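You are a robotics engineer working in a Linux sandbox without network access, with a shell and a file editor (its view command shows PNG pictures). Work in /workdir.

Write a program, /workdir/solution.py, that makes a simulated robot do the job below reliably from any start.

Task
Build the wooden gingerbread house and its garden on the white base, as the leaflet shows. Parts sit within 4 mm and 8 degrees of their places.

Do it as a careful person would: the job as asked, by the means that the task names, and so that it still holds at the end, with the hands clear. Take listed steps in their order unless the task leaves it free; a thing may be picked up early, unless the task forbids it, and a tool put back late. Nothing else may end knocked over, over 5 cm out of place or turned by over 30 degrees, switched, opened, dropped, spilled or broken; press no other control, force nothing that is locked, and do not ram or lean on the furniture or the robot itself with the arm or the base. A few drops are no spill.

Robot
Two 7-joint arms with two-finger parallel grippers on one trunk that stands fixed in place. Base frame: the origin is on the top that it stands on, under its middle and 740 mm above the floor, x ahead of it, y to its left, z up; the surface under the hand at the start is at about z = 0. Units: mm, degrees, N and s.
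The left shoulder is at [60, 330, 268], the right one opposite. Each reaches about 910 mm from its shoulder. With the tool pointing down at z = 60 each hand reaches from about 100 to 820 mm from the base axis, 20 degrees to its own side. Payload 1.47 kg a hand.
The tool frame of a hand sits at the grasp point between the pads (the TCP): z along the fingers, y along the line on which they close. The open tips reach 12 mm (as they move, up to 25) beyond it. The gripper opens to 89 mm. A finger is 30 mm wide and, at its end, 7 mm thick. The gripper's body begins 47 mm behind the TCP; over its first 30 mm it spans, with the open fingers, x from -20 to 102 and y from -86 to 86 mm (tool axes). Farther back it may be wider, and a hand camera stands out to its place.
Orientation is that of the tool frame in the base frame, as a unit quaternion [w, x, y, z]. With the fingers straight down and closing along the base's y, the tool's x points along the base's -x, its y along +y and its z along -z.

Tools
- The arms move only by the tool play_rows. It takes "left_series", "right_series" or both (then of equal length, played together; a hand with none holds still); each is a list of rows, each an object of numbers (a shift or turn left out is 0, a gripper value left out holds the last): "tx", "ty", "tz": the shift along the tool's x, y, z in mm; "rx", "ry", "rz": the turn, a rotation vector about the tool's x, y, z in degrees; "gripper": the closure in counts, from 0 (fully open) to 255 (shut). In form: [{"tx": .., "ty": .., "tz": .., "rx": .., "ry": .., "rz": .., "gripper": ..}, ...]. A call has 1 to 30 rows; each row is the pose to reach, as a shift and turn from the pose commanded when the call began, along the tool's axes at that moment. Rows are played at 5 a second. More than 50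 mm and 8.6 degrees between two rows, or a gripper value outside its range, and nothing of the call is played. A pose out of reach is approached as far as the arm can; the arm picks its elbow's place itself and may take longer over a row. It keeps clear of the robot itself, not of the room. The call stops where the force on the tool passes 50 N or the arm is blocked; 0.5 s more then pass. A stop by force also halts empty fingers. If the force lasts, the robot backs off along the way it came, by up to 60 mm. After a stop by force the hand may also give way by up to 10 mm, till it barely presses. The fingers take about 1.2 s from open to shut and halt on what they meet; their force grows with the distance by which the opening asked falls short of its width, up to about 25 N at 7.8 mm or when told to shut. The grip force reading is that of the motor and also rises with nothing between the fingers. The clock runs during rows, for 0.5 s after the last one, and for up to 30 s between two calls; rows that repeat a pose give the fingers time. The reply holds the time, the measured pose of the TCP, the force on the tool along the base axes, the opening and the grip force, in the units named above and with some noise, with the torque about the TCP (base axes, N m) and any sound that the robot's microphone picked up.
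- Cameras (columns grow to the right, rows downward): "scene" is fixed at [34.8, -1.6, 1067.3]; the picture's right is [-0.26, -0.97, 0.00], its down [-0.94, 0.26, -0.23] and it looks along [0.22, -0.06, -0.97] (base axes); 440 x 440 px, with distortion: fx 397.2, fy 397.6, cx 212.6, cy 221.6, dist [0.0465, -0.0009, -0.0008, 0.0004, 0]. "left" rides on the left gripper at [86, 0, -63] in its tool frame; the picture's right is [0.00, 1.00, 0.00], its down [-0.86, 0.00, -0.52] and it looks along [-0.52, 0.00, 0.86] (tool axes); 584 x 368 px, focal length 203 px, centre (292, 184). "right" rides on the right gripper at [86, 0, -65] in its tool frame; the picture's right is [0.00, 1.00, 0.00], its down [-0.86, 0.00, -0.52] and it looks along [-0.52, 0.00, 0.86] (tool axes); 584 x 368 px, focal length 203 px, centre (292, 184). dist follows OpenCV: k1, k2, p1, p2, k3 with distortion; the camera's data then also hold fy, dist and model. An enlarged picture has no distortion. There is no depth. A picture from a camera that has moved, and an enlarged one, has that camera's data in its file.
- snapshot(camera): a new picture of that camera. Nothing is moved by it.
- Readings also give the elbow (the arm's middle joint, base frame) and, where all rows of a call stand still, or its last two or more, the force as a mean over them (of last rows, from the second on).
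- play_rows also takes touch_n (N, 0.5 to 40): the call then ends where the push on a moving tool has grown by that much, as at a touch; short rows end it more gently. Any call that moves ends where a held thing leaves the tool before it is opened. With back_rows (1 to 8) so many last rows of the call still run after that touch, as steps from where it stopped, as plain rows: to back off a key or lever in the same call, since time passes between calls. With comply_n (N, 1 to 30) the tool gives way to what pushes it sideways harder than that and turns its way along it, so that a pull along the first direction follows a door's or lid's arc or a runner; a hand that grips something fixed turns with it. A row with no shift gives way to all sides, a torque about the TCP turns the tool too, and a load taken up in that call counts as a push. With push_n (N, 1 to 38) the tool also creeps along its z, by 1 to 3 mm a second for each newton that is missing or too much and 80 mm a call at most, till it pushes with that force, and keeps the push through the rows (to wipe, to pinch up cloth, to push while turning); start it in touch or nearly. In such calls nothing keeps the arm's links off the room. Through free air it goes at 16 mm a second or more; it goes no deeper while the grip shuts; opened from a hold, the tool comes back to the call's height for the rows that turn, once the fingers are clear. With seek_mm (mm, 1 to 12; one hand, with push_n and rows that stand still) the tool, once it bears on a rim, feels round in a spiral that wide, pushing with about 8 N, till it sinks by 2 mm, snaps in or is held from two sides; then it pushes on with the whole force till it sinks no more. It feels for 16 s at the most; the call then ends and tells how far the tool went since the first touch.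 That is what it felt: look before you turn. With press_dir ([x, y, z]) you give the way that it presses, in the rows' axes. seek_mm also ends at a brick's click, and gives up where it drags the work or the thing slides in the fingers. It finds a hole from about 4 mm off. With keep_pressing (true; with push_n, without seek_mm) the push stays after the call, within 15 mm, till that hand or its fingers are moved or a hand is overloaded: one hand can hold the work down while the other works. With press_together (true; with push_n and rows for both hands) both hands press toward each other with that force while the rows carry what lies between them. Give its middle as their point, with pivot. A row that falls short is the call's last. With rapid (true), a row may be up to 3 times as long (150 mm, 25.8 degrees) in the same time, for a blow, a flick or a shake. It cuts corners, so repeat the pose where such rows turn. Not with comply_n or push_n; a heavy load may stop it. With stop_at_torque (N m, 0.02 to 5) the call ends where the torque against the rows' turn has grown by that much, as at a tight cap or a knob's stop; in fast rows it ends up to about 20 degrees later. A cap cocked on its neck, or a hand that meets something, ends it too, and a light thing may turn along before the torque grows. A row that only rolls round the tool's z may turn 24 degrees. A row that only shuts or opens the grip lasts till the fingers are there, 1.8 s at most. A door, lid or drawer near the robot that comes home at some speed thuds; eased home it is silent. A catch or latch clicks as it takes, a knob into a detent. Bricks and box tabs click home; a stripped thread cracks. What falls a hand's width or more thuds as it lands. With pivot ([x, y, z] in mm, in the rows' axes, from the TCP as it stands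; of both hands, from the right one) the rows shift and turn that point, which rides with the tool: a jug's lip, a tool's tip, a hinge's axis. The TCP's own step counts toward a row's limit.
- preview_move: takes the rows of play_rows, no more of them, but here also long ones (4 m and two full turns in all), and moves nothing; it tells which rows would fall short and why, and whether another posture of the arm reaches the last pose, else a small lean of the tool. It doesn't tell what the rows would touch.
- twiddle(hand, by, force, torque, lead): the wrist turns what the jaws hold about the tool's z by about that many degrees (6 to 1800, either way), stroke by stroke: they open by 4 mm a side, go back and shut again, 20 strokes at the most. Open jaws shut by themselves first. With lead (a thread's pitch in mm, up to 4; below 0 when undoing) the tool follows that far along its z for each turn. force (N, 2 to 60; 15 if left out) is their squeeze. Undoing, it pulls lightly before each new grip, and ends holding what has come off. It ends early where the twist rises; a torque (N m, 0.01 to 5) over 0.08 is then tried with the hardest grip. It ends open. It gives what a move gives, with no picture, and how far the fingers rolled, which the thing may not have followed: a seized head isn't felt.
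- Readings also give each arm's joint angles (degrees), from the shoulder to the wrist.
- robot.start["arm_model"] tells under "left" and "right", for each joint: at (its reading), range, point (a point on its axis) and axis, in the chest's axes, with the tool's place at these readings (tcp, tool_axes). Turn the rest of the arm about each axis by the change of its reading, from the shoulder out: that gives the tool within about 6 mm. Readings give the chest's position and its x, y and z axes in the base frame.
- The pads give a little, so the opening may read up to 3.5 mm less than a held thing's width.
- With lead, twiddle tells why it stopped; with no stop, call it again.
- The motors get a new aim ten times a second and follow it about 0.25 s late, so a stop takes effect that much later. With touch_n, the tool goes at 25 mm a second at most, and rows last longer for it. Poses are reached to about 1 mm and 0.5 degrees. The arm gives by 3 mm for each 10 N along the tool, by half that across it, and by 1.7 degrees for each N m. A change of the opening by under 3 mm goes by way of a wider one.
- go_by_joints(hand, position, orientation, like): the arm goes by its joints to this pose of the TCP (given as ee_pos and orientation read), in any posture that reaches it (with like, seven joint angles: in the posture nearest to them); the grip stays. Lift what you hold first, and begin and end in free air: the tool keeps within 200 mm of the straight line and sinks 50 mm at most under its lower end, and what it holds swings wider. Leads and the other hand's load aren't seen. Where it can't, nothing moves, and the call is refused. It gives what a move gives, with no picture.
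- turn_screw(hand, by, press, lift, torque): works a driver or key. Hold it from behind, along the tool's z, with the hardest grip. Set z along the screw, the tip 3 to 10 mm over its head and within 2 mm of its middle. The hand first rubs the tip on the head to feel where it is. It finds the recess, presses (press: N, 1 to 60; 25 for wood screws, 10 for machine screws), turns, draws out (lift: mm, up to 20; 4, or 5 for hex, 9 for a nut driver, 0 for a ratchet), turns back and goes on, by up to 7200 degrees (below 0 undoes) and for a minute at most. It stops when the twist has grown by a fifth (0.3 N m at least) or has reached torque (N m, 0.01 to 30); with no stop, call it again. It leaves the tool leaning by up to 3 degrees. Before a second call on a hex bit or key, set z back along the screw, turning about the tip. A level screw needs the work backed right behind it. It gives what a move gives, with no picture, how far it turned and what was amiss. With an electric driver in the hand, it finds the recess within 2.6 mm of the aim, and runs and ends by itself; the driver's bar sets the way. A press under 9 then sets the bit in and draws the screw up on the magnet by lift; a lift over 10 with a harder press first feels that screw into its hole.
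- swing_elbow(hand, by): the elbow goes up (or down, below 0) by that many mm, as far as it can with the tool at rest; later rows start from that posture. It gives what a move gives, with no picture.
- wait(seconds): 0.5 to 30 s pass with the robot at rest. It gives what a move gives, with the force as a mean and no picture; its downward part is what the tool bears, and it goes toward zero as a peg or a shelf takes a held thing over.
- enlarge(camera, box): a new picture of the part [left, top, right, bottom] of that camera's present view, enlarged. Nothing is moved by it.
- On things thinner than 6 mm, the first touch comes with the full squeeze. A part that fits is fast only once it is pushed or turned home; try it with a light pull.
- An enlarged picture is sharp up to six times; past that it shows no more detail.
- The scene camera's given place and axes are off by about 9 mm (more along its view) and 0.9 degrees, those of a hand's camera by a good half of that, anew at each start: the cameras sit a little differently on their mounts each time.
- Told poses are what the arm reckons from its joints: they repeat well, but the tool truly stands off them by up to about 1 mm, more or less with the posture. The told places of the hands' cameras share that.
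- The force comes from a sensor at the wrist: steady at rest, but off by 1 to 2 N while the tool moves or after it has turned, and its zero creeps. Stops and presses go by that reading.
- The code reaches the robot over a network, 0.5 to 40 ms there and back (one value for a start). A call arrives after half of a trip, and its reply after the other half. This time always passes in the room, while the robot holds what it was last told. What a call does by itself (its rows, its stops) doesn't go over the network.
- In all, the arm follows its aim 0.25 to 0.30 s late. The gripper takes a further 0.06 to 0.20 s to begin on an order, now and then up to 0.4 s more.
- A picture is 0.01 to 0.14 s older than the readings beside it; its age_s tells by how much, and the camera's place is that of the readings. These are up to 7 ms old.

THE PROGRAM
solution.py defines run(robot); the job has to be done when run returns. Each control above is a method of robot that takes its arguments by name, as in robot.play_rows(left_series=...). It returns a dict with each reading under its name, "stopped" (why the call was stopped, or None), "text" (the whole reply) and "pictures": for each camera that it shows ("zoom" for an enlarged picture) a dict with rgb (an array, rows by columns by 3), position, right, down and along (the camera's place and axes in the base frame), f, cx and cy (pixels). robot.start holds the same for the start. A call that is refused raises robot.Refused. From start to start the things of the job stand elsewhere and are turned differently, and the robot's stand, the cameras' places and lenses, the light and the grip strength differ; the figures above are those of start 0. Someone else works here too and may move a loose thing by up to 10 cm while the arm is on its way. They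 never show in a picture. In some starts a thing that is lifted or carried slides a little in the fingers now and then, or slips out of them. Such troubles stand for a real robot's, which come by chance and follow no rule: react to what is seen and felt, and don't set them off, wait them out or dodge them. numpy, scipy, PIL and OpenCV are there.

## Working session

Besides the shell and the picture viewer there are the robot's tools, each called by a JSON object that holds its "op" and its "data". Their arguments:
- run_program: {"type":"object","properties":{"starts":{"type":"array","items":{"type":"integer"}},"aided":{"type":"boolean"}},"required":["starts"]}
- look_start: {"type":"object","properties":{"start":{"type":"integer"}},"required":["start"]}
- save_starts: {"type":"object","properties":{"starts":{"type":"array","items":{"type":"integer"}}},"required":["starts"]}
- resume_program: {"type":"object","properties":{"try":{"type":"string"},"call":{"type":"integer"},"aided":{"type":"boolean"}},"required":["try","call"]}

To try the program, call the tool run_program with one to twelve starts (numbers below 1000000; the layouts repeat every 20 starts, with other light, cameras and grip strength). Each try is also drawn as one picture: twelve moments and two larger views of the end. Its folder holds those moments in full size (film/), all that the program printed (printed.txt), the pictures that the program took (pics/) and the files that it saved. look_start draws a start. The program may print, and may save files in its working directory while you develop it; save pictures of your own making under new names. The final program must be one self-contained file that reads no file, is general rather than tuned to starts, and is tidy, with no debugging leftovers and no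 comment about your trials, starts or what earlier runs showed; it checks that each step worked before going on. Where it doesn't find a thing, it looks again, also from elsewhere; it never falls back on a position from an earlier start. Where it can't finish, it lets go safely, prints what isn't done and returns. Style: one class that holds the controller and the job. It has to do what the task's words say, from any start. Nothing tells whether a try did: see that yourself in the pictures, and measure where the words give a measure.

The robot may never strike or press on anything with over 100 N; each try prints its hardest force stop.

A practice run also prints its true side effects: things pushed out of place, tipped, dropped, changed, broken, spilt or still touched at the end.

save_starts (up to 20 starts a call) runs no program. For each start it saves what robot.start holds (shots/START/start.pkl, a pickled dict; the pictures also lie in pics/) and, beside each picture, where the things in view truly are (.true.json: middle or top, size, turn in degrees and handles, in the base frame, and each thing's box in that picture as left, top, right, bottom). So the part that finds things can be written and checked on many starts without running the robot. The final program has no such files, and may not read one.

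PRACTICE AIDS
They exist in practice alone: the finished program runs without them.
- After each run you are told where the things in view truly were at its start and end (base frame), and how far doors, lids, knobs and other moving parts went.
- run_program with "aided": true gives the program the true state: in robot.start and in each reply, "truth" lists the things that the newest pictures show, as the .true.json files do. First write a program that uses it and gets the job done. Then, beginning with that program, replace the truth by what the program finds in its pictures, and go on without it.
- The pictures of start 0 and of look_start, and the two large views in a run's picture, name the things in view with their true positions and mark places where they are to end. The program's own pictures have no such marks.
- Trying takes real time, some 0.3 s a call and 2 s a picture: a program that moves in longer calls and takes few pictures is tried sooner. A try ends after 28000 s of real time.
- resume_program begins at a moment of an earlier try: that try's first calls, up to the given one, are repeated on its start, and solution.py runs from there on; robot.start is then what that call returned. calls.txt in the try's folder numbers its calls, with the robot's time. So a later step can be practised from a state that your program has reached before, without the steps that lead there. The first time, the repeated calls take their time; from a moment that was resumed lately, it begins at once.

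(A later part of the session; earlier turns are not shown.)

```bash
cd /workdir && cat src/10_head.py src/20_shapes.py src/30_vision.py
```

```text
"""Builds the wooden gingerbread house and its garden in the order of the leaflet.

Every part has a geometric model that is fitted to the edges in the hand cameras' pictures. A part is found, gripped,
measured again in the fingers, lined up with its place in one and the same picture, eased home by touch and checked.
"""
import functools
import heapq
import itertools
from types import SimpleNamespace

import cv2
import numpy as np
from scipy.optimize import least_squares
from scipy.spatial import ConvexHull, cKDTree
from scipy.spatial.transform import Rotation


# ---------------------------------------------------------------- poses (4 x 4 matrices; mm and degrees)

def shift(x=0.0, y=0.0, z=0.0):
    pose = np.eye(4)
    pose[:3, 3] = x, y, z
    return pose


def spin(rotation_vector):
    pose = np.eye(4)
    pose[:3, :3] = cv2.Rodrigues(np.radians(np.asarray(rotation_vector, float)))[0]
    return pose


def turn(axis, degrees):
    return spin(np.eye(3)["xyz".index(axis)] * degrees)


def inverse(pose):
    back = np.eye(4)
    back[:3, :3] = pose[:3, :3].T
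    back[:3, 3] = -pose[:3, 3] @ pose[:3, :3]
    return back


def carry(pose, points):
    return np.asarray(points, float) @ pose[:3, :3].T + pose[:3, 3]


def rotation_vector(pose):
    return Rotation.from_matrix(pose[:3, :3]).as_rotvec(degrees=True)


def angle_between(a, b):
    return float(np.degrees(np.arccos(np.clip((np.sum(a[:3, :3] * b[:3, :3]) - 1) / 2, -1, 1))))


def length(vectors):
    return np.linalg.norm(vectors, axis=-1)


def unit(vectors):
    vectors = np.asarray(vectors, float)
    return vectors / np.maximum(length(vectors), 1e-9)[..., None]


def nudge(step):
    """The pose for six numbers: a shift and a rotation vector."""
    return shift(*step[:3]) @ spin(step[3:])


def steps(pose):
    return np.r_[pose[:3, 3], rotation_vector(pose)]


def flat(pose):
    """The pose laid flat on the table."""
    return shift(*pose[:2, 3]) @ turn("z", np.degrees(np.arctan2(pose[1, 0], pose[0, 0])))


# ---------------------------------------------------------------- shapes

WHITE, GINGER, CHOCOLATE, RED, GREEN, YELLOW, WOOD = range(7)
# For each paint after white balance: its hue, the tolerance of that, and its least and most saturation.
PAINTS = np.array([(0, 400, -1, .24), (23, 5, .58, 2), (15, 7, .33, .7), (3, 8, .48, 2), (112, 32, .28, 2),
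                   (44, 6, .62, 2), (35, 6, .27, .56)], np.float32)
SMOOTH, CONVEX, CONCAVE, ICING = range(4)


def outline_of(half):
    """A symmetric outline from its right half, listed upward."""
    half = [tuple(point) for point in half]
    return half + [(-x, y) for x, y in half[::-1] if abs(x) > 1e-6]


def arc(x, y, radius, start=0.0, end=345.0, count=24):
    angles = np.radians(np.linspace(start, end, count))
    return list(zip(x + radius * np.cos(angles), y + radius * np.sin(angles)))


def rectangle(x, y, width, depth):
    return [(x + a * width / 2, y + b * depth / 2) for a, b in ((-1, -1), (1, -1), (1, 1), (-1, 1))]


def at_height(loop, z):
    return np.c_[np.array(loop, float), np.full(len(loop), z)]


def scatter(loops, normal, spacing, random):
    """Points strewn over a flat face that is bounded by these loops."""
    axes = np.array([unit(loops[0][1] - loops[0][0]), unit(np.cross(normal, loops[0][1] - loops[0][0]))])
    flat = [((loop - loops[0][0]) @ axes.T).astype(np.float32) for loop in loops]
    low, high = flat[0].min(0), flat[0].max(0)
    points = random.uniform(low, high, (int(np.prod(high - low) / spacing ** 2 + random.random()), 2))
    inside = [sum(cv2.pointPolygonTest(loop, tuple(point), False) > 0 for loop in flat) == 1 for point in points]
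    return loops[0][0] + points[np.array(inside, bool)] @ axes


def solid(tubes, paints, spacing):
    """A shape from tubes of rings (the outside, then any holes), with one paint for each band between two rings.

    It consists of points along the edges, of points on the skin, and of signed triangles that tell what it hides.
    """
    faces = [([rings[0][::-1] for rings in tubes], paints[0]), ([rings[-1] for rings in tubes], paints[-1])]
    for rings in tubes:
        for lower, upper, paint in zip(rings, rings[1:], paints):
            faces += [([np.array([lower[i - 1], lower[i], upper[i], upper[i - 1]])], paint) for i in range(len(lower))]
    edges, skin, triangles, met = [], [], [], {}
    random = np.random.default_rng(0)
    for loops, paint in faces:
        normal = unit(np.cross(loops[0], np.roll(loops[0], -1, 0)).sum(0))
        skin += [(point, normal, paint) for point in scatter(loops, normal, 1.3 * spacing, random)]
        for loop in loops:
            triangles += [((loop[0], a, b), normal) for a, b in zip(loop[1:], loop[2:])]
            for a, b in zip(loop, np.roll(loop, -1, 0)):
                met[tuple(a), tuple(b)] = normal, paint
                if (tuple(b), tuple(a)) not in met:
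                    continue
                other, other_paint = met[tuple(b), tuple(a)]
                convex = np.cross(normal, other) @ (b - a) > 1e-6
                sharp = normal @ other < .9 or paint != other_paint
                if convex or sharp:
                    count = int(max(length(b - a) / spacing, min(length(b - a) / 2, 4), 1))
                    edges += [(a + (b - a) * (k + .5) / count, unit(b - a), (normal, other), (paint, other_paint),
                               (CONVEX if convex else CONCAVE) if sharp else SMOOTH) for k in range(count)]
    names = ("edge", "along", "sides", "side_paints", "sort", "skin", "outward", "paint", "triangles", "facing")
    return dict(zip(names, map(np.array, [*zip(*edges), *zip(*skin), *zip(*triangles)])))


def prism(loop, low, high, paint, holes=(), spacing=3.0):
    loops = [loop] + [hole[::-1] for hole in holes]
    return solid([[at_height(each, low), at_height(each, high)] for each in loops], [paint], spacing)


def lathe(profile, paints):
    return solid([[at_height(arc(0, 0, radius), z) for radius, z in profile]], paints, 2.0)


def icing(line, z):
    """A piped white line, as its two borders."""
    points = at_height(line, z)
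    samples = [(a + (b - a) * (k + .5) / count, unit(b - a) * way) for a, b in zip(points, points[1:])
               for count in [int(max(length(b - a) / 4, 1))] for k in range(count) for way in (1, -1)]
    edge, along = map(np.array, zip(*samples))
    return dict(edge=edge, along=along, sides=np.tile([0., 0, 1], (len(edge), 2, 1)),
                side_paints=np.full((len(edge), 2), WHITE), sort=np.full(len(edge), ICING))


def joined(*shapes):
    return {key: np.concatenate([shape[key] for shape in shapes if key in shape]) for key in shapes[0]}


def moved(shape, pose):
    return {key: carry(pose, value) if key in ("edge", "skin", "triangles") else
            value @ pose[:3, :3].T if value.dtype.kind == "f" else value for key, value in shape.items()}


def cookie(half, paint, lines=()):
    """An upright plate, 8 mm thick along y, with the same icing on both faces."""
    piping = [moved(icing(line, 4.3), turn("y", angle)) for line in lines for angle in (0, 180)]
    return moved(joined(prism(outline_of(half), -4, 4, paint), *piping), turn("x", 90))


def scallops(reach, count, level, depth):
    along = np.linspace(0, count, 4 * count + 1)
    return np.c_[reach * (2 * along / count - 1), level + depth * abs(np.sin(np.pi * along))]


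def snow():
    """The top layer of the base."""
    slots = [rectangle(-86, 25, 8.6, 124.7), rectangle(6, 25, 8.6, 124.7), rectangle(-40, -31.5, 34.8, 8.6),
             rectangle(86, 50, 40.8, 8.6), rectangle(78, -58, 40.8, 8.6), arc(-88, -74, 4.3), arc(8, -74, 4.3)]
    return prism(rectangle(0, 0, 250, 200), 10, 22, WHITE, slots, 5)


def make_shapes():
    """The kit and its surroundings. Each origin lies under the middle of the thing; z is up."""
    board = prism(rectangle(0, 0, 260, 280), 0, 10, WOOD, spacing=7)
    return {
        "base": joined(snow(), prism(rectangle(0, 0, 250, 200), 0, 10, RED, spacing=14)),
        "rack": joined(board, prism(rectangle(-52, 0, 144, 228), 10, 22, WOOD, spacing=7),
                       prism(rectangle(85, 0, 78, 228), 10, 22, WOOD, spacing=7)),
        "tray": joined(board, prism(rectangle(65, -100, 90, 26), 10, 22, WOOD, spacing=4),
                       *[prism(rectangle(x, y, 8, 50), 10, 20, WOOD, spacing=4) for x in (-98, -38) for y in (-70, 70)]),
        "leaflet": moved(prism(rectangle(0, 148, 420, 296), -2, 0, WHITE, spacing=7), turn("x", 63)),
        "side wall": cookie([(62, 0), (62, 87.8), (50.6, 87.8), (48.6, 83.8), (48.6, 46.1), (39.4, 46.1), (39.4, 83.8),
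                             (37.4, 87.8)], GINGER,
                            [rectangle(0, 52.8, 32, 30) + [(-16, 37.8)], [(-15, 52.8), (15, 52.8)], [(0, 39), (0, 67)],
                             scallops(34, 4, 80.8, -5)]),
        "gable wall": cookie([(39.4, 0), (41.4, 4), (41.4, 35), (50.6, 35), (50.6, 4), (52.6, 0), (65, 0), (65, 70),
                              (43.05, 88.42), (48.6, 95.1), (49.6, 101.2), (45, 105.05), (39.15, 103.05), (33.55, 96.39),
                              (0, 124.54)], GINGER,
                             [[(-58.4, 67.2), (0, 116.2), (58.4, 67.2)], arc(0, 78.1, 13, 0, 360, 17),
                              [(-12, 78.1), (12, 78.1)], [(0, 66), (0, 90)]]),
        "door": cookie([(17, 0)] + arc(0, 46, 17, 0, 90, 7), RED,
                       [[(13.7, 15.7)] + arc(0, 46, 13.7, 0, 180, 9) + [(-13.7, 15.7)]]),
        "figure": cookie([(20, 0), (20, 15), (18.5, 15.2), (18.2, 21), (11.3, 37.3), (11.3, 43.5)]
                         + arc(20.8, 49.75, 6.25, -90, 90, 9) + [(9.3, 56)] + arc(0, 68.5, 12, -55, 90, 9), GINGER,
                         [[(x, 46), (x, 54)] for x in (-20.1, 20.1)]),
        "tree base": cookie([(20, 0), (20, 12.3), (32, 12.3), (12.4, 66), (6.6, 66), (4.6, 62), (4.6, 37.8)], GREEN),
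        "tree top": cookie([(4.6, 26.7), (4.6, 4), (6.6, 0), (31.9, 0), (2, 82)], GREEN),
        "roof panel": joined(prism(rectangle(0, 0, 98, 128), 0, 6, CHOCOLATE,
                                   [rectangle(0, y, 13.4, 10.3) for y in (-44, 44)]),
                             lathe([(9.8, 6), (9.1, 19.5), (5.3, 25)], [RED, RED]),
                             *[icing(scallops(58, 7, x * way, 6 * way)[:, ::-1], 6.3) for x in (12, 34.3) for way in (1, -1)]),
        "ridge": joined(moved(prism(outline_of([(0, 15.1), (18, 0), (18, 10.9), (11, 21.6)]), -62, 62, WHITE),
                              turn("x", 90)), prism(rectangle(0, 0, 8.1, 8.1), 21.6, 36, WHITE)),
        "chimney": prism(rectangle(0, 0, 22, 22), 0, 32, RED, [rectangle(0, 0, 9.3, 9.3)], 2),
        "candy post": lathe([(2.9, 0), (4, 1.3), (4, 15), (4, 19), (4, 23), (4, 27), (4, 31), (4, 35), (4, 39.6),
                             (7.1, 39.6), (10.9, 44.5), (10.9, 52.5), (8.2, 57.6), (5.5, 60)],
                            [WHITE, WHITE, RED, WHITE, RED, WHITE, RED, WHITE] + [YELLOW] * 5),
    }


def thinned(points, cell):
    return points[np.unique(np.round(points / cell), axis=0, return_index=True)[1]]


SHAPES = make_shapes()
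CLOUDS = {kind: thinned(np.vstack([shape["edge"], shape["skin"]]), 4) for kind, shape in SHAPES.items()}
HULLS = {kind: thinned(corners[ConvexHull(corners).vertices], 3) for kind, shape in SHAPES.items()
         for corners in [shape["triangles"].reshape(-1, 3)]}
MIDDLES = {kind: (hull.min(0) + hull.max(0)) / 2 for kind, hull in HULLS.items()}
FURNITURE = ("base", "rack", "tray", "leaflet")
PLATES = ("side wall", "gable wall", "door", "figure", "tree base", "tree top")

# The leaflet's steps in order: each part and its pose on the base.
HOUSE = shift(-40, 25, 0)
STEPS = ([("side wall", HOUSE @ shift(x, 0, 10) @ turn("z", 90)) for x in (46, -46)]
         + [("gable wall", HOUSE @ shift(0, y, 22)) for y in (44, -44)]
         + [("door", shift(-40, -31.5, 10))]
         + [("roof panel", HOUSE @ turn("z", angle) @ shift(z=146.54) @ turn("y", 40) @ shift(50)) for angle in (180, 0)]
         + [("ridge", HOUSE @ shift(z=139.3)), ("chimney", HOUSE @ shift(z=160.9)), ("tree base", shift(86, 50, 10)),
            ("tree top", shift(86, 50, 22) @ turn("z", 90))]
         + [("candy post", shift(x, -74, 10)) for x in (-88, 8)] + [("figure", shift(78, -58, 10))])
RACK = ([(kind, shift(-52, 68 * row - 102, 10)) for row, kind in enumerate(["side wall"] * 2 + ["gable wall"] * 2)]
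        + [(kind, shift(85, 68 * row - 102, 10)) for row, kind in enumerate(PLATES[2:])])




def below(shape, height):
    """A shape without its edge and skin points above this height."""
    low = {"edge": ("edge", "along", "sides", "side_paints", "sort"), "skin": ("skin", "outward", "paint")}
    return dict(shape, **{key: shape[key][shape[points][:, 2] < height] for points, keys in low.items() for key in keys})


# What a thing is first recognised by.
LOOKS = dict(SHAPES, base=snow(), tray=prism(rectangle(0, 0, 260, 280), 0, 10, WOOD, spacing=7), leaflet=below(SHAPES["leaflet"], 30),
             rack=joined(SHAPES["rack"], *[moved(SHAPES[kind], pose) for kind, pose in RACK]))


def overlap(thing, other):
    """The share of one placed thing that lies within the box round another."""
    local = carry(inverse(other.pose) @ thing.pose, CLOUDS[thing.kind])
    return np.mean((abs(local - MIDDLES[other.kind]) < np.ptp(HULLS[other.kind], axis=0) / 2 + 1).all(1))


def resting(kind, tilt):
    """The pose of a thing that rests on the table at the origin, tipped over by this angle."""
    pose = turn("x", tilt) @ shift(z=-MIDDLES[kind][2])
    return shift(z=-carry(pose, HULLS[kind])[:, 2].min()) @ pose


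RESTS = {kind: [resting(kind, tilt) for tilt in {"chimney": (0, 90), "candy post": (0, 81)}.get(kind, [90 * (kind in PLATES)])]
         for kind in SHAPES}
SYMMETRIES = {kind: [turn("z", angle) for angle in range(0, 360, 360 if kind in FURNITURE else 180)] for kind in SHAPES}
SYMMETRIES["candy post"] = [turn("z", angle) for angle in range(0, 360, 30)]
SYMMETRIES["chimney"] = [turn("z", angle) @ flip for flip in (np.eye(4), shift(z=32) @ turn("x", 180)) for angle in range(0, 360, 90)]


def nearest_twin(kind, pose, like):
    """Of the poses in which a thing looks the same, the one that is turned most like another."""
    if kind == "candy post":
        relative = inverse(pose) @ like
        return pose @ turn("z", np.degrees(np.arctan2(relative[1, 0] - relative[0, 1], relative[0, 0] + relative[1, 1])))
    return min((pose @ twin for twin in SYMMETRIES[kind]), key=lambda each: angle_between(each, like))


def misfit(kind, pose, goal):
    """How far a thing is from a goal, in mm and in degrees."""
    pose = nearest_twin(kind, pose, goal)
    return np.array([length(carry(pose, MIDDLES[kind]) - carry(goal, MIDDLES[kind])), angle_between(pose, goal)])


# ---------------------------------------------------------------- vision

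TABLE = (0, 660)  # how far ahead things are looked for


def camera_pose(picture):
    pose = shift(*picture["position"])
    pose[:3, :3] = Rotation.from_matrix(np.array([picture["right"], picture["down"], picture["along"]]).T).as_matrix()
    return pose


def project(view, points):
    """Pixel coordinates and depths of points in a view."""
    local = carry(inverse(view.pose), points)
    return view.centre + view.focal * local[..., :2] / np.maximum(local[..., 2:], 1), local[..., 2]


def pixels_at(image, places):
    if not places.size:
        return np.zeros(places.shape[:-1] + (3,), np.float32)
    places = places.astype(np.float32)
    sampled = cv2.remap(image, places.reshape(len(places), -1, 2), None, cv2.INTER_LINEAR, borderMode=cv2.BORDER_REPLICATE)
    return sampled.reshape(places.shape[:-1] + (3,))


def likeness(colours, paints):
    """How well (0 to 1) colours agree with paints."""
    if not colours.size:
        return np.zeros(colours.shape[:-1])
    hsv = cv2.cvtColor(np.ascontiguousarray(colours, np.float32).reshape(1, -1, 3), cv2.COLOR_RGB2HSV)
    hue, saturation, value = np.moveaxis(hsv.reshape(colours.shape), -1, 0)
    middle, tolerance, least, most = np.moveaxis(PAINTS[paints], -1, 0)
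    off = abs((hue - middle + 180) % 360 - 180) - tolerance
    return (np.clip(1 - off / 5, 0, 1) * np.clip(1 - np.maximum(least - saturation, saturation - most) / .12, 0, 1)
            * np.clip(value / np.where(least < 0, 45, 10) - .6, 0, 1))


def hidden_by(shapes, eye, points):
    """Which points these shapes hide from an eye."""
    triangles, facing = (np.concatenate([shape[key] for shape in shapes]) for key in ("triangles", "facing"))
    spans, rays = triangles - eye, points - eye - .8 * unit(points - eye) + 1e-3
    middle, centres = unit(unit(rays).sum(0)), spans.mean(1)
    girth = length(spans - centres[:, None]).max(1) / length(centres)
    apart = np.arccos(np.clip(unit(centres) @ middle, -1, 1)) - np.arccos(np.clip((unit(rays) @ middle).min(initial=1), -1, 1))
    spans = spans[(np.sum(centres * facing, 1) < -1e-3) & ((girth >= 1) | (apart < np.arcsin(np.minimum(girth, 1))))]
    volume = np.linalg.det(spans)
    spans, volume = spans[abs(volume) > 1e-2], volume[abs(volume) > 1e-2]
    shares = rays.astype(np.float32) @ np.linalg.inv(spans).T.astype(np.float32)
    crossed = (shares[0] >= 0) & (shares[1] >= 0) & (shares[2] >= 0) & (shares[0] + shares[1] + shares[2] > 1)
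    return crossed @ -np.sign(volume).astype(np.float32) > .5


def in_sight(view, points, shapes):
    """Which points lie in the picture and aren't hidden by the robot or by these shapes."""
    places, depth = project(view, points)
    seen = (depth > 25) & (places > 3).all(1) & (places < view.size - 4).all(1)
    if not seen.any():
        return seen
    eye = view.pose[:3, 3]
    ahead = unit(points[seen] - eye) @ (view.balls[:, :3] - eye).T
    behind_arm = ((ahead > 0) & (ahead < length(points[seen] - eye)[:, None])
                  & (length(view.balls[:, :3] - eye) ** 2 - ahead ** 2 < view.balls[:, 3] ** 2)).any(1)
    seen[seen] = ~behind_arm & ~hidden_by([view.robot, *shapes], eye, points[seen])
    return seen


def edges_toward(shape, toward):
    """The edge points that show from these directions, and which of their two faces look that way."""
    front = np.einsum("nsk,nk->ns", shape["sides"], np.broadcast_to(toward, shape["edge"].shape)) > 0
    steep = np.sum(shape["sides"][:, 0] * unit(toward), -1) > .25
    shown = np.choose(shape["sort"], [front[:, 0] != front[:, 1], front.any(1), front.all(1), steep])
    return np.flatnonzero(shown), front


def edges_in(view, shape, others, about):
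    """The visible edge points of a placed shape: pixels, outward normals, and their motion for a nudge about a pose."""
    index, front = edges_toward(shape, view.pose[:3, 3] - shape["edge"])
    index = index[in_sight(view, shape["edge"][index], [shape, *others])]
    points, front, side = shape["edge"][index], front[index], np.where(front[index, 0], 0, 1)
    places, depth = project(view, points)
    tangent = project(view, points + shape["along"][index] * (.1 - .2 * side)[:, None])[0] - places
    normal = unit(tangent[:, ::-1] * [-1, 1])
    scale = view.focal / depth
    lever = np.c_[normal, -np.sum(normal * (places - view.centre), 1) / view.focal] * scale[:, None]
    lever = lever @ view.pose[:3, :3].T @ about[:3, :3]
    piped = shape["sort"][index] == ICING
    return SimpleNamespace(
        places=places + normal * (piped * np.maximum(.85 * scale, 1.1))[:, None], normal=normal, scale=scale, piped=piped,
        motion=np.c_[lever, np.radians(np.cross(carry(inverse(about), points), lever))], rim=~front.all(1),
        weight=np.minimum(length(tangent) / (.06 * scale), 1), inner=shape["side_paints"][index, side],
        outer=shape["side_paints"][index, 1 - side])


def edge_candidates(view, edges, reach, count=6):
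    """For each edge point, the offsets along its normal of the likeliest edges in the picture, and their quality."""
    offsets = np.arange(-reach - 3, reach + 4)
    line = edges.places[:, None] + edges.normal[:, None] * offsets[:, None]
    beside = edges.normal[:, None, ::-1] * [-1, 1]
    one, other = pixels_at(view.image, line + beside), pixels_at(view.image, line - beside)
    colours = (one + other) / 2 * view.balance
    change = colours[:, 2:] - colours[:, :-2]
    steepness = length(change)
    before, here, after = steepness[:, 1:-3], steepness[:, 2:-2], steepness[:, 3:-1]
    contrast = (here - .7 * length(one - other)[:, 3:-3]) / (length(colours[:, 3:-3]) + 40)
    inside, outside = likeness(colours[:, 1:-5], edges.inner[:, None]), likeness(colours[:, 5:-1], edges.outer[:, None])
    agreement = np.where(edges.rim[:, None], (.25 + .75 * inside) * (1 - .25 * outside), .15 + .55 * inside * outside)
    agreement = np.where(edges.piped[:, None], np.clip(-change[:, 2:-2, 2] / 18, 0, 1), agreement)
    quality = agreement * contrast ** 2 / (contrast ** 2 + .04 ** 2) * ((here > before) & (here >= after) & (contrast > .012))
    exact = offsets[3:-3] + (after - before) / np.maximum(2 * (2 * here - before - after), 1e-6)
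    best = np.argsort(-quality * (1 - .2 * abs(offsets[3:-3]) / reach), 1)[:, :count]
    return np.take_along_axis(np.clip(exact, -999, 999), best, 1), np.take_along_axis(quality, best, 1)


def fit_shape(shape, pose, views, others, spread, about, starts=24):
    """Fits a shape to the views' edges. The pose is known within `spread` (six numbers, in the frame `about`).

    Returns the pose, the share of the outline and skin that the pictures confirm, and the doubt that remains.
    """
    spread, total = np.asarray(spread, float), np.zeros(6)
    result = SimpleNamespace(pose=pose, score=0.0, outline=0.0, skin=0.0, points=0, doubt=np.diag(spread ** 2))
    random = np.random.default_rng(0)
    for share, tries in ((1, starts), (.35, starts // 3), (.08, 0)):
        placed, rows = moved(shape, result.pose), []
        for view in views:
            edges = edges_in(view, placed, others, about)
            if len(edges.places) > 3:
                reach = int(np.clip(2 * share * np.percentile(length(edges.motion * spread), 90), 4, 80))
                rows.append((edges.motion, edges.scale, edges.weight, edges.rim | edges.piped,
                             *edge_candidates(view, edges, reach)))
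        if not rows:
            return result
        motion, scale, weight, bold, offsets, quality = (np.concatenate(part).astype(np.float32) for part in zip(*rows))
        sharpest = np.hypot(.55, .13 * scale)
        trust = weight / (3 * sharpest) ** 2
        products = (motion[:, :, None] * motion[:, None]).reshape(-1, 36)
        leverage = trust * (products @ np.linalg.inv((trust @ products).reshape(6, 6) + np.diag(spread ** -2.0)).ravel())
        vote = weight * np.sqrt(np.minimum(leverage / (leverage.mean() + 1e-12), 16)) + 1e-9
        guesses = np.vstack([np.zeros(6), random.normal(size=(tries, 6)) * spread * share * .8])
        for blur in (.4, .28, .2, .14, .1, .06, .03, 0, 0, 0):
            width = np.hypot(sharpest, blur * share * length(motion * spread)).astype(np.float32)
            miss = (offsets - (guesses.astype(np.float32) @ motion.T)[..., None]) / width[:, None]
            match = quality * np.exp(-.5 * np.minimum(miss ** 2, 60))
            target, match = offsets[np.arange(len(offsets)), match.argmax(2)], match.max(2)
            normal = ((match * trust) @ products).reshape(-1, 6, 6) + np.diag(spread ** -2.0)
            pull = (match * trust * target) @ motion - total / spread ** 2
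            guesses = np.linalg.solve(normal, pull[..., None])[..., 0]
        best = np.argmax(np.sqrt(match) @ vote / vote.sum() - .004 * np.sum(((guesses + total) / spread) ** 2, 1))
        total = total + guesses[best]
        result.pose = nudge(steps(about @ nudge(guesses[best]) @ inverse(about) @ result.pose))
        about = about @ nudge(guesses[best])
    result.outline = float(np.average(np.minimum(match[best] / .5, 1), weights=vote * (.25 + bold)))
    result.skin = skin_agreement(moved(shape, result.pose), views, others)
    result.score = result.outline * (.4 + .6 * min(result.skin / .8, 1))
    result.points, result.doubt = len(weight), np.linalg.inv(normal[best])
    return result


def skin_agreement(shape, views, others):
    """How well the visible skin of a placed shape has its paint's colour."""
    values = [np.ones(1) / 2]
    for view in views:
        index = np.flatnonzero(np.sum(unit(view.pose[:3, 3] - shape["skin"]) * shape["outward"], 1) > .2)
        index = index[::len(index) // 300 + 1]
        index = index[in_sight(view, shape["skin"][index], [shape, *others])]
        colours = pixels_at(view.image, project(view, shape["skin"][index])[0]) * view.balance
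        values.append(likeness(colours, shape["paint"][index]))
    return float(np.concatenate(values).mean())


def white_balance(image):
    pale = image[(image.min(2) > .72 * image.max(2)) & (image.min(2) > 90) & (image.max(2) < 250)]
    return np.median(pale[:, 1:2] / pale, 0) if len(pale) else np.ones(3, np.float32)


def some(items, count):
    return items[np.unique(np.linspace(0, len(items) - 1, count).astype(int))] if len(items) else items


def marks_of(shape, cell):
    """What tells a shape from above: points of each paint, and pairs of points astride its borders, side by side."""
    up, radius = np.array([.013, .007, 1]), length(shape["edge"][:, :2]).max()
    top = shape["outward"][:, 2] > -.1
    top[top] = ~hidden_by([shape], up * 9000, shape["skin"][top] + shape["outward"][top])
    patches = {paint: some(shape["skin"][top & (shape["paint"] == paint)], 16) for paint in np.unique(shape["paint"][top])
               if radius > 40 or np.mean(shape["paint"][top] == paint) > .4}
    index, front = edges_toward(shape, up)
    index = index[~front[index].all(1) & (abs(shape["along"][index, 2]) < .92)]
    index = index[~hidden_by([shape], up * 9000, shape["edge"][index])]
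    outward = unit(np.cross(shape["along"][index], up)) * np.where(front[index, :1], cell, -cell) * 1.2
    group = np.round(np.arctan2(outward[:, 1], outward[:, 0]) * 2 / np.pi) % 4
    groups = [some(np.flatnonzero(group == each), 8 + int(radius / 10)) for each in np.unique(group)]
    return patches, [[shape["edge"][index[each]] + way * outward[each] for way in (-1, 1)] for each in groups]


def search(view, shape, taken, yaws):
    """The likeliest places of a shape on the table, as (score, pose), apart from the hulls that are taken."""
    eye, radius = view.pose[:3, 3], length(shape["edge"][:, :2]).max()
    cell = np.clip(radius / 34, 2.4, 6)
    lens = np.c_[np.eye(3, 2) * view.focal, np.r_[view.centre + 1.5, 1]] @ view.pose[:3, :3].T
    image, free = np.pad(view.image * view.balance, [(1, 1), (1, 1), (0, 0)], "edge"), np.pad(np.ones(view.size[::-1]), 1)
    for places, depth in (project(view, hull) for hull in taken):
        if (depth > 25).any():
            cv2.fillConvexPoly(free, cv2.convexHull((places[depth > 25] + 1.5).astype(np.int32)), 0)

    def look_up(picture, rays, offsets):
        x, y, depth = rays.T[:, None] + (lens @ turned @ offsets.T).astype(np.float32)[..., None]
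        return picture[np.clip(y / depth, 0, view.size[1] + 1).astype(int), np.clip(x / depth, 0, view.size[0] + 1).astype(int)]

    def painted(rays, paint_map, points):
        return np.minimum(look_up(paint_map, rays, points).mean(0) * (2 if radius > 170 else 1), 1)

    def bordered(rays, inner, outer):
        inside = look_up(image, rays, inner)
        change = (inside - look_up(image, rays, outer)) / (inside.sum(2, keepdims=True) + 70)
        return np.sqrt(.05 + length((change / (length(change)[..., None] + .05)).mean(0)))

    patches, borders = marks_of(shape, cell)
    tests = sorted([(painted, cv2.dilate(likeness(image, paint), None) * free, points) for paint, points in patches.items()],
                   key=lambda test: test[1].mean()) + [(bordered, *pairs) for pairs in borders]
    spots = np.mgrid[TABLE[0]:TABLE[1]:cell, eye[1] - eye[2]:eye[1] + eye[2]:cell, 4:5].reshape(3, -1).T
    all_rays, best, best_yaw = ((spots - eye) @ lens.T).astype(np.float32), np.zeros(len(spots)), np.zeros(len(spots))
    for yaw in np.arange(*yaws, np.degrees(2 * cell / radius)):
        turned = turn("z", yaw)[:3, :3]
        alive = np.flatnonzero(painted(all_rays, tests[0][1], some(tests[0][2], 3)) > .4)
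        score = np.ones(len(alive))
        for test, *details in tests:
            score = score * test(all_rays[alive], *details)
            kept = score >= max(.6 * score.max(initial=0), .01)
            alive, score = alive[kept], score[kept]
        best_yaw[alive[score > best[alive]]] = yaw
        best[alive] = np.maximum(best[alive], score)
    found = []
    while len(found) < 5 and best.max() > .02:
        first = best.argmax()
        found.append((best[first], shift(*spots[first]) @ turn("z", best_yaw[first])))
        best[length(spots - spots[first]) < max(radius / 3, 14)] = 0
    return found
```

```bash
cd /workdir && cat src/40_arm.py src/45_seats.py src/50_control.py
```

```text
# ---------------------------------------------------------------- the robot's geometry

HANDS = ("left", "right")
OTHER = {"left": "right", "right": "left"}
MIRROR = {"left": np.array([1., -1, 1]), "right": np.ones(3)}  # the left arm mirrors the right one
SHOULDER = np.array([60., -330, 268])
UPPER_ARM, FOREARM, WRIST = np.array([52.5, 0, 293]), np.array([77.5, 0, -342.5]), np.array([76., 0, -247])
DOWN = turn("x", 180)  # fingers down, camera ahead
# Balls that cover an arm: the joint that they follow, their middle from there, their radius.
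BALLS = np.array([(0, 0, 0, -240, 66), (0, 0, 0, -160, 55), (0, 0, 0, -80, 55), (0, 0, 0, 0, 58), (1, 0, 75, 0, 58),
                  (1, 0, 75, 90, 56), (1, 0, 25, 150, 55), (2, 10, -10, 220, 55), (3, 0, 0, 0, 56), (3, 0, -70, 0, 56),
                  (3, 50, -65, -50, 55), (3, 77, -20, -105, 52), (3, 77, 0, -170, 50), (4, 0, -10, 115, 46),
                  (4, 0, -45, 60, 45), (4, 0, -50, 0, 50), (5, 10, 0, 0, 50), (5, 76, 0, 10, 50), (5, 76, 0, -55, 44),
                  (6, 0, 0, -120, 58), (6, 0, 40, -65, 45), (6, 0, -40, -65, 45), (6, 88, 0, -82, 30),
                  (6, 0, 30, -8, 32), (6, 0, -30, -8, 32)], float)
RADII, ON_TOOL = BALLS[:, 4], BALLS[:, 0] == 6
MAST = np.array([(20, 0, 50, 70), (20, 0, 120, 70)] + [(0, 0, z, 42) for z in range(180, 800, 50)], float)
TRUNK = np.vstack([MAST, np.c_[(BALLS[:4, 1:4] + SHOULDER) * MIRROR["left"], RADII[:4]]])  # as the right arm meets it
PAD_HALF_WIDTH = 16.0


def turns(axis, angles):
    """Rotation matrices about y or z for an array of angles in radians."""
    a, b = (2, 0) if axis == "y" else (0, 1)
    matrices = np.tile(np.eye(3), (len(angles), 1, 1))
    matrices[:, a, a] = matrices[:, b, b] = np.cos(angles)
    matrices[:, b, a] = np.sin(angles)
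    matrices[:, a, b] = -matrices[:, b, a]
    return matrices


def arm_at(hand, postures):
    """The tool's poses and the middles of the arm's balls for rows of joint angles."""
    angles = np.radians((np.atleast_2d(postures) - [0, 0, 0, 180, 0, 0, 0]) * [1, 1, 1, 1, -1, 1, -1])
    axes, origin, balls = np.eye(3), np.tile(SHOULDER, (len(angles), 1)), []
    for joint, axis in enumerate("zyzyzyz"):
        axes = axes @ turns(axis, angles[:, joint]) @ (DOWN[:3, :3] if joint == 6 else np.eye(3))
        balls.append(origin[:, None] + BALLS[BALLS[:, 0] == joint, 1:4] @ axes.transpose(0, 2, 1))
        origin = origin + axes @ {2: UPPER_ARM, 3: FOREARM, 5: WRIST}.get(joint, np.zeros(3))
    poses = np.tile(np.eye(4), (len(angles), 1, 1))
    poses[:, :3, :3], poses[:, :3, 3] = axes * np.outer(MIRROR[hand], MIRROR[hand]), origin * MIRROR[hand]
    return poses, np.concatenate(balls, 1) * MIRROR[hand]


def postures_for(hand, pose, step=2.0):
    """Rows of joint angles that put the tool at this pose, for a sweep of the last joint."""
    def pitch(vectors):
        return np.arctan2(vectors[..., 0], vectors[..., 2])

    last = np.radians(np.arange(-174, 175, step))
    axes = pose[:3, :3] * np.outer(MIRROR[hand], MIRROR[hand]) @ DOWN[:3, :3] @ turns("z", last)
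    wrist = pose[:3, 3] * MIRROR[hand] - SHOULDER - axes @ WRIST
    bend = (length(wrist) ** 2 - UPPER_ARM @ UPPER_ARM - FOREARM @ FOREARM) / (2 * length(UPPER_ARM) * length(FOREARM))
    elbow = pitch(UPPER_ARM) - pitch(FOREARM) + np.arccos(np.clip(bend, -1, 1))
    in_forearm, in_hand = turns("y", -elbow) @ UPPER_ARM + FOREARM, np.einsum("nij,ni->nj", axes, wrist)
    reached = (abs(bend) < 1) & (abs(in_hand[:, 1]) < abs(in_forearm[:, 0]))
    twist = np.arcsin(np.clip(in_hand[:, 1] / in_forearm[:, 0], -1, 1))
    found = []
    for roll in (twist, np.pi - twist):
        nod = pitch(np.einsum("nij,nj->ni", turns("z", roll), in_forearm)) - pitch(in_hand)
        upper = axes @ turns("y", -nod) @ turns("z", roll) @ turns("y", -elbow)
        for way in (1, -1):
            found.append(np.c_[np.arctan2(way * upper[:, 1, 2], way * upper[:, 0, 2]),
                               way * np.arccos(np.clip(upper[:, 2, 2], -1, 1)),
                               np.arctan2(way * upper[:, 2, 1], -way * upper[:, 2, 0]), elbow, roll, nod, last][reached])
    return (np.degrees(np.vstack(found)) + 180) % 360 - 180 + [0, 0, 0, 180, 0, 0, 0]


def gap_between(balls, radii, others, other_radii):
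    """The least gap between each row of balls and other balls."""
    return (length(balls[..., :, None, :] - others[..., None, :, :]) - radii[:, None] - other_radii).min((-1, -2))


def tip_reach(opening):
    """How far the finger tips stand beyond the TCP; they swing on 55 mm links."""
    return float(np.sqrt(55 ** 2 - (opening / 2 - 8.9) ** 2) - 29.4)


@functools.lru_cache
def gripper_boxes(opening):
    """Boxes (middle, half size) that cover the hand, in the tool's frame: the pads first, the camera last."""
    half, tip = opening / 2, tip_reach(opening)
    finger = [(-PAD_HALF_WIDTH, PAD_HALF_WIDTH, half, half + 7, tip - 39, tip),
              (-8.5, 8.5, half + 7, half + 13.5, tip - 40, tip - 9), (-14, 14, half + 1, half + 17, tip - 52, tip - 39),
              (-14, 14, min(half + 4, 26), half + 20, -47, tip - 52), (-10, 10, half + 15, half + 30, -60, tip - 47),
              (-9, 9, half + 30, 54 + .75 * half, -85, tip - 56)]
    limits = [(x0, x1, *sorted((way * y0, way * y1)), z0, z1) for x0, x1, y0, y1, z0, z1 in finger for way in (1, -1)]
    limits += [(-26, 26, -53, 53, -80, -45), (-38, 38, -53, 53, -210, -80), (-57, -30, -18, 18, -122, -75),
               (30, 90, -9, 9, -130, -85), (70, 110, -21, 21, -102, -52)]
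    limits = np.array(limits, float).reshape(-1, 3, 2)
    return limits.mean(2), (limits[..., 1] - limits[..., 0]) / 2


CORNERS = np.array(list(itertools.product((-1, 1), repeat=3)), float)
CUBE = prism(rectangle(0, 0, 2, 2), -1, 1, WHITE, spacing=.5)


def gripper_gap(pose, opening, points):
    """The least gap between the hand at this pose and these points or the table. All but the pads get a margin."""
    middles, halves = gripper_boxes(opening)
    halves = halves + 2 * (np.arange(len(halves)) > 1)[:, None]
    gap = carry(pose, middles[:, None] + halves[:, None] * CORNERS)[..., 2].min()
    local = carry(inverse(pose), points)
    local = local[((local > (middles - halves).min(0) - 10) & (local < (middles + halves).max(0) + 10)).all(1)]
    return float((abs(local[:, None] - middles) - halves).max(2).min(initial=min(gap, 10)))


# How each part is held: the height of the point between the pads, how far the tips may pass it, the width there,
# the directions in which the fingers may close, and the tilts of the tool.
LEANS = range(-30, 31, 15)
GRIPS = {"side wall": (74, 12, 8, [0], LEANS), "gable wall": (106, 12, 8, [0], LEANS), "door": (37, 5.5, 34, [90], (20, 30, 40)),
         "figure": (67, 12, 8, [0], LEANS), "tree base": (54, 12, 8, [0], LEANS), "tree top": (68, 10.5, 8, [0], LEANS),
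         "roof panel": (13, 4.6, 19.2, range(0, 180, 30), LEANS), "ridge": (6, 3.6, 36, [90], range(-45, 46, 15)),
         "chimney": (19, 11, 22, [0], range(-90, 91, 15)), "candy post": (48.5, 10, 21.7, [0], range(-75, 76, 15))}


def grasps_of(kind):
    """Ways to hold a part: for each direction of the tool, a list of (cost, the tool's pose on the part), the best first."""
    height, depth, width, headings, tilts = GRIPS[kind]
    directions = []
    for heading, tilt in itertools.product(headings, tilts):
        options = [(1.5 * abs(tilt) + 2 * abs(aside) + 4 * (depth - inset), shift(z=height) @ turn("z", heading)
                    @ turn("y", tilt) @ DOWN @ shift(aside, 0, inset - tip_reach(width)))
                   for aside in (0, 6, -6, 12, -12) for inset in (depth, depth * .55, depth * .25)]
        options = [each for each in options if gripper_gap(shift(z=500) @ each[1], width + 8, CLOUDS[kind] + (0, 0, 500)) > 1.2]
        directions += [sorted(options, key=lambda option: option[0])] * bool(options)
    return sorted(directions, key=lambda options: options[0][0])


# The length of each part's way home from where it may first touch.
WAYS = {"side wall": 12, "gable wall": 76, "door": 12, "figure": 12, "tree base": 12, "tree top": 54, "roof panel": 14,
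        "ridge": 15, "chimney": 14.4, "candy post": 12}
HOVER, STAND_OFF, LIFT = 10, 75, 45
PECKS = np.array([(0, 0), (1, 0), (-1, 0), (0, 1), (0, -1), (1, 1), (-1, -1), (1, -1), (-1, 1)], float)


class GingerbreadBuilder:
    """Drives the two arms and their cameras, and builds the house. A step that fails raises RuntimeError."""

    def __init__(self, robot):
        self.robot = robot
        self.reading, self.tool = {}, {}
        self.note(robot.start)
        self.aim = dict(self.tool)
        self.limits = np.array(robot.start["arm_model"]["right"]["range"])
        self.mount = {hand: inverse(self.tool[hand]) @ camera_pose(robot.start["pictures"][hand]) for hand in HANDS}
        self.balance = {hand: np.array([.93, 1, 1.08], np.float32) for hand in HANDS}
        self.held = dict.fromkeys(HANDS)
        self.things = []
        self.base = None
        self.left_limit = 495.0
        self.at_rest = True

    # ------------------------------------------------------------ readings

    def note(self, reply):
        self.reading.update(reply)
        for hand in HANDS:
            self.tool[hand] = shift(*reply[hand + "_ee_pos"])
            self.tool[hand][:3, :3] = Rotation.from_quat(np.roll(reply[hand + "_orientation"], -1)).as_matrix()
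        return reply["stopped"]

    def posture(self, hand):
        return np.array(self.reading[hand + "_joint angles"], float)

    def opening(self, hand):
        return float(np.clip(self.reading[hand + "_width"], 0, 89))

    def rest(self):
        if not self.at_rest:
            self.note(self.robot.wait(seconds=.5))
            self.at_rest = True

    def picture(self, hand, points=None, box=None):
        """A view from a hand's camera, enlarged to show these points or this box of pixels."""
        self.rest()
        whole = self.robot.start["pictures"][hand]
        size = np.array(whole["rgb"].shape[1::-1])
        if points is not None:
            expected = SimpleNamespace(pose=self.tool[hand] @ self.mount[hand], focal=whole["f"], centre=size / 2)
            places = np.clip(project(expected, points)[0], 0, size)
            half = size / 2 * np.clip((np.ptp(places, axis=0) / size).max() + .04, 1 / 6, 1)
            middle = np.clip((places.min(0) + places.max(0)) / 2, half, size - half)
            box = np.r_[middle - half, middle + half].round(2).tolist()
        if box is None:
            return self.view_of(hand, self.robot.snapshot(camera=hand)["pictures"][hand])
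        return self.view_of(hand, self.robot.enlarge(camera=hand, box=box)["pictures"]["zoom"])

    def view_of(self, hand, picture):
        boxes = [(self.tool[each], middle, half + .8) for each in HANDS
                 for middle, half in list(zip(*gripper_boxes(self.opening(each))))[:-2 if each == hand else None]]
        balls = [np.c_[arm_at(each, self.posture(each))[1][0], RADII][~ON_TOOL] for each in HANDS]
        return SimpleNamespace(
            hand=hand, whole=picture["f"] < 1.01 * self.robot.start["pictures"][hand]["f"], tool=self.tool[hand],
            pose=self.tool[hand] @ self.mount[hand], focal=picture["f"], balance=self.balance[hand],
            centre=np.array([picture["cx"], picture["cy"]]) - .5, size=np.array(picture["rgb"].shape[1::-1]),
            image=cv2.GaussianBlur(np.asarray(picture["rgb"], np.float32), (0, 0), .7), balls=np.vstack(balls + [MAST]),
            robot=joined(*[moved(dict(triangles=CUBE["triangles"] * half + middle, facing=CUBE["facing"]), pose)
                           for pose, middle, half in boxes]))

    # ------------------------------------------------------------ straight moves

    def play(self, hand, poses, **options):
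        """Moves the tool through these poses. Returns why it was stopped, or None."""
        begin, stopped = inverse(self.aim[hand]), None
        rows = [dict(zip(("tx", "ty", "tz", "rx", "ry", "rz"), steps(begin @ pose).tolist())) for pose in poses[:30]]
        stopped = self.note(self.robot.play_rows(**{hand + "_series": rows}, **options))
        self.at_rest = False
        self.aim[hand] = poses[len(rows) - 1]
        if stopped or length((self.aim[hand] - self.tool[hand])[:3, 3]) > 10:
            self.aim[hand] = self.tool[hand]
            stopped = stopped or "the arm fell short"
        return stopped if stopped or len(poses) <= 30 else self.play(hand, poses[30:], **options)

    def move(self, hand, *goals, pace=20.0, **options):
        """Moves in straight lines through some poses, by at most `pace` mm a row."""
        poses = [self.aim[hand]]
        for goal in goals:
            way = steps(inverse(poses[-1]) @ goal)
            count = int(max(length(way[:3]) / pace, length(way[3:]) / 8)) + 1
            poses += [poses[-1] @ nudge(way * (k + 1) / count) for k in range(count)]
        return self.play(hand, poses[1:], **options)

    def settle(self, hand):
        """In free air: takes up what the tool stands off its aim, so that the next move makes up for it."""
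        self.rest()
        miss = steps(inverse(self.aim[hand]) @ self.tool[hand])
        LOG("settle", miss)  #dev
        self.aim[hand] = self.tool[hand] @ nudge(-np.clip(miss / 2, -.2, .2))

    def grip(self, hand, opening):
        """Sets the fingers to an opening in mm; 0 shuts them with full force."""
        counts = round(float(np.interp(opening, (0, 8, 88.7), (255, 231, 0))))
        self.note(self.robot.play_rows(**{hand + "_series": [{"gripper": counts}] * 2}))

    # ------------------------------------------------------------ postures and long moves

    def standing(self, *without):
        """The known things that no hand holds."""
        left_out = [*without, *self.held.values()]
        return [thing for thing in self.things if thing.pose is not None and not any(thing is each for each in left_out)]

    def cloud(self, *without):
        return np.vstack([[(0, 0, 0)]] + [carry(thing.pose, CLOUDS[thing.kind]) for thing in self.standing(*without)])

    def room_gap(self, hand, balls):
        """For rows of an arm's balls, the least gap to the room's side wall, the robot's trunk and the arm itself."""
        return np.min([self.left_limit - (balls[..., 1] + RADII).max(1),
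                       gap_between(balls * MIRROR[hand], RADII, TRUNK[:, :3], TRUNK[:, 3]),
                       gap_between(balls[:, -12:], RADII[-12:], balls[:, :7], RADII[:7]) + 10], 0)

    def rate_postures(self, hand, pose, tree):
        """The postures that reach a pose safely, and how awkward each is."""
        postures = postures_for(hand, pose)
        slack = np.minimum(postures - self.limits[:, 0], self.limits[:, 1] - postures).min(1, initial=99)
        chosen = (slack > 2) & (abs(postures[:, [0, 2, 4]]) < [150, 105, 125]).all(1) & (postures[:, 3] > 36)
        if not chosen.any():
            return postures[chosen], slack[chosen]
        postures, balls = postures[chosen], arm_at(hand, postures[chosen])[1]
        wrist = tree.query(balls[:, -12:-6], distance_upper_bound=100)[0] - RADII[-12:-6]
        gap = np.minimum(self.room_gap(hand, balls), wrist.min(1))
        cost = (abs(postures) @ [0, 0, .3, 0, .2, 0, .05] + 3 * np.maximum(12 - slack[chosen], 0) + 2 * np.maximum(45 - gap, 0)
                + np.maximum(65 - postures[:, 3], 0) + 2 * np.clip(22 - postures[:, 5], 0, 30))
        return postures[gap > 12], cost[gap > 12]

    def choose_posture(self, hand, poses, tree, start=None):
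        """The cost and the posture at the first of some poses, from which straight moves reach the others."""
        postures, cost = self.rate_postures(hand, poses[0], tree)
        for pose in poses[1:]:
            later, later_cost = self.rate_postures(hand, pose, tree) if len(postures) else (postures, cost)
            change = length((postures[:, None] - later) * [.6, 1, .6, 1, 1, 1, 1])
            cost = cost + np.where(change < 60, later_cost + 2 * np.maximum(change - 25, 0), np.inf).min(1, initial=np.inf)
        change = abs(postures - (self.posture(hand) if start is None else start))
        cost = cost + .08 * change.max(1, initial=0) + .04 * change.sum(1)
        return (cost.min(), postures[cost.argmin()]) if np.isfinite(cost).any() else (np.inf, None)

    def way_is_free(self, hand, start, end, tree):
        """Whether the way by the joints keeps clear of everything, or at least as clear as its ends are."""
        poses, balls = arm_at(hand, np.linspace(start, end, int(abs(end - start).max() / 4) + 6))
        track, points, radii = poses[:, :3, 3], balls[:, 8:], RADII[8:]
        if length(track - np.linspace(track[0], track[-1], len(track))).max() > 185 or track[:, 2].min() < track[[0, -1], 2].min() - 40:
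            return False
        if self.held[hand]:
            load = carry(self.held[hand].in_hand, thinned(CLOUDS[self.held[hand].kind], 20))
            points = np.hstack([points, [carry(pose, load) for pose in poses]])
            radii = np.r_[radii, np.full(len(load), 5)]
        gaps = [((tree.query(points, distance_upper_bound=120)[0] - radii).min(1), 30),
                ((points[..., 2] - radii).min(1), 85), (self.room_gap(hand, balls), 18),
                (gap_between(balls, RADII, arm_at(OTHER[hand], self.posture(OTHER[hand]))[1], RADII), 25)]
        return all(gap.min() >= min(wanted, gap[0] - 3, max(gap[-1] - 3, 0)) for gap, wanted in gaps)

    def raised(self, hand, posture, height, tree):
        postures, cost = self.rate_postures(hand, shift(z=height) @ arm_at(hand, posture)[0][0], tree)
        return [postures[np.argmin(cost + length(postures - posture))]] if len(postures) and height else []

    def find_way(self, hand, end):
        """The shortest free chain of postures that leads to this one, or None."""
        start, tree = self.posture(hand), cKDTree(self.cloud())
        middle = np.array([(start[0] + start[2] + end[0] + end[2]) / 2, -8, 0, 105, 0, 83, (start[6] + end[6]) / 2])
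        stops = [start, end, middle, *(middle + np.random.default_rng(0).normal(size=(24, 7)) * (30, 15, 15, 15, 20, 30, 50))]
        stops += [stop for each in (start, end) for height in (60, 130, 200) for stop in self.raised(hand, each, height, tree)]
        ways, reached = [(0, [0])], set()
        while ways:
            cost, way = heapq.heappop(ways)
            if way[-1] in reached or way[1:] and not self.way_is_free(hand, stops[way[-2]], stops[way[-1]], tree):
                continue
            if way[-1] == 1:
                return [stops[index] for index in way[1:]]
            reached.add(way[-1])
            for index, stop in enumerate(stops):
                heapq.heappush(ways, (cost + 20 + length(stop - stops[way[-1]]), way + [index]))
        return None

    def follow(self, hand, way):
        for posture in way:
            pose = arm_at(hand, posture)[0][0]
            try:
                stopped = self.note(self.robot.go_by_joints(
                    hand=hand, position=pose[:3, 3].tolist(), like=posture.tolist(),
                    orientation=np.roll(Rotation.from_matrix(pose[:3, :3]).as_quat(), 1).tolist()))
            except self.robot.Refused as refusal:
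                raise RuntimeError(f"the {hand} arm can't go there: {refusal}") from None
            self.at_rest = False
            self.aim[hand] = self.tool[hand] if stopped else pose
            if stopped:
                raise RuntimeError(stopped)

    def make_room(self, hand, postures):
        """Swings the other arm aside if it is in the way of these postures of this one."""
        other, balls = OTHER[hand], arm_at(hand, postures)[1]
        if gap_between(balls, RADII, arm_at(other, self.posture(other))[1], RADII).min() > 40:
            return
        spots = [np.array([swing, shoulder, 0, elbow, 0, nod, self.posture(other)[6]])
                 for shoulder, elbow, nod in ((-15, 118, 77), (-35, 118, 25), (-55, 125, 40)) for swing in range(10, -61, -10)]
        gaps = [min(gap_between(balls, RADII, there, RADII).min(), 70) if self.room_gap(other, there)[0] > 20 else -np.inf
                for spot in spots for there in [arm_at(other, spot)[1]]]
        for index in np.argsort(np.negative(gaps), kind="stable"):
            way = self.find_way(other, spots[index]) if gaps[index] > 0 else None
            if way:
                return self.follow(other, way)

    def travel(self, hand, posture):
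        self.make_room(hand, np.linspace(self.posture(hand), posture, 9)[1:])
        way = self.find_way(hand, posture)
        if not way:
            raise RuntimeError(f"no free way for the {hand} arm")
        self.follow(hand, way)
```

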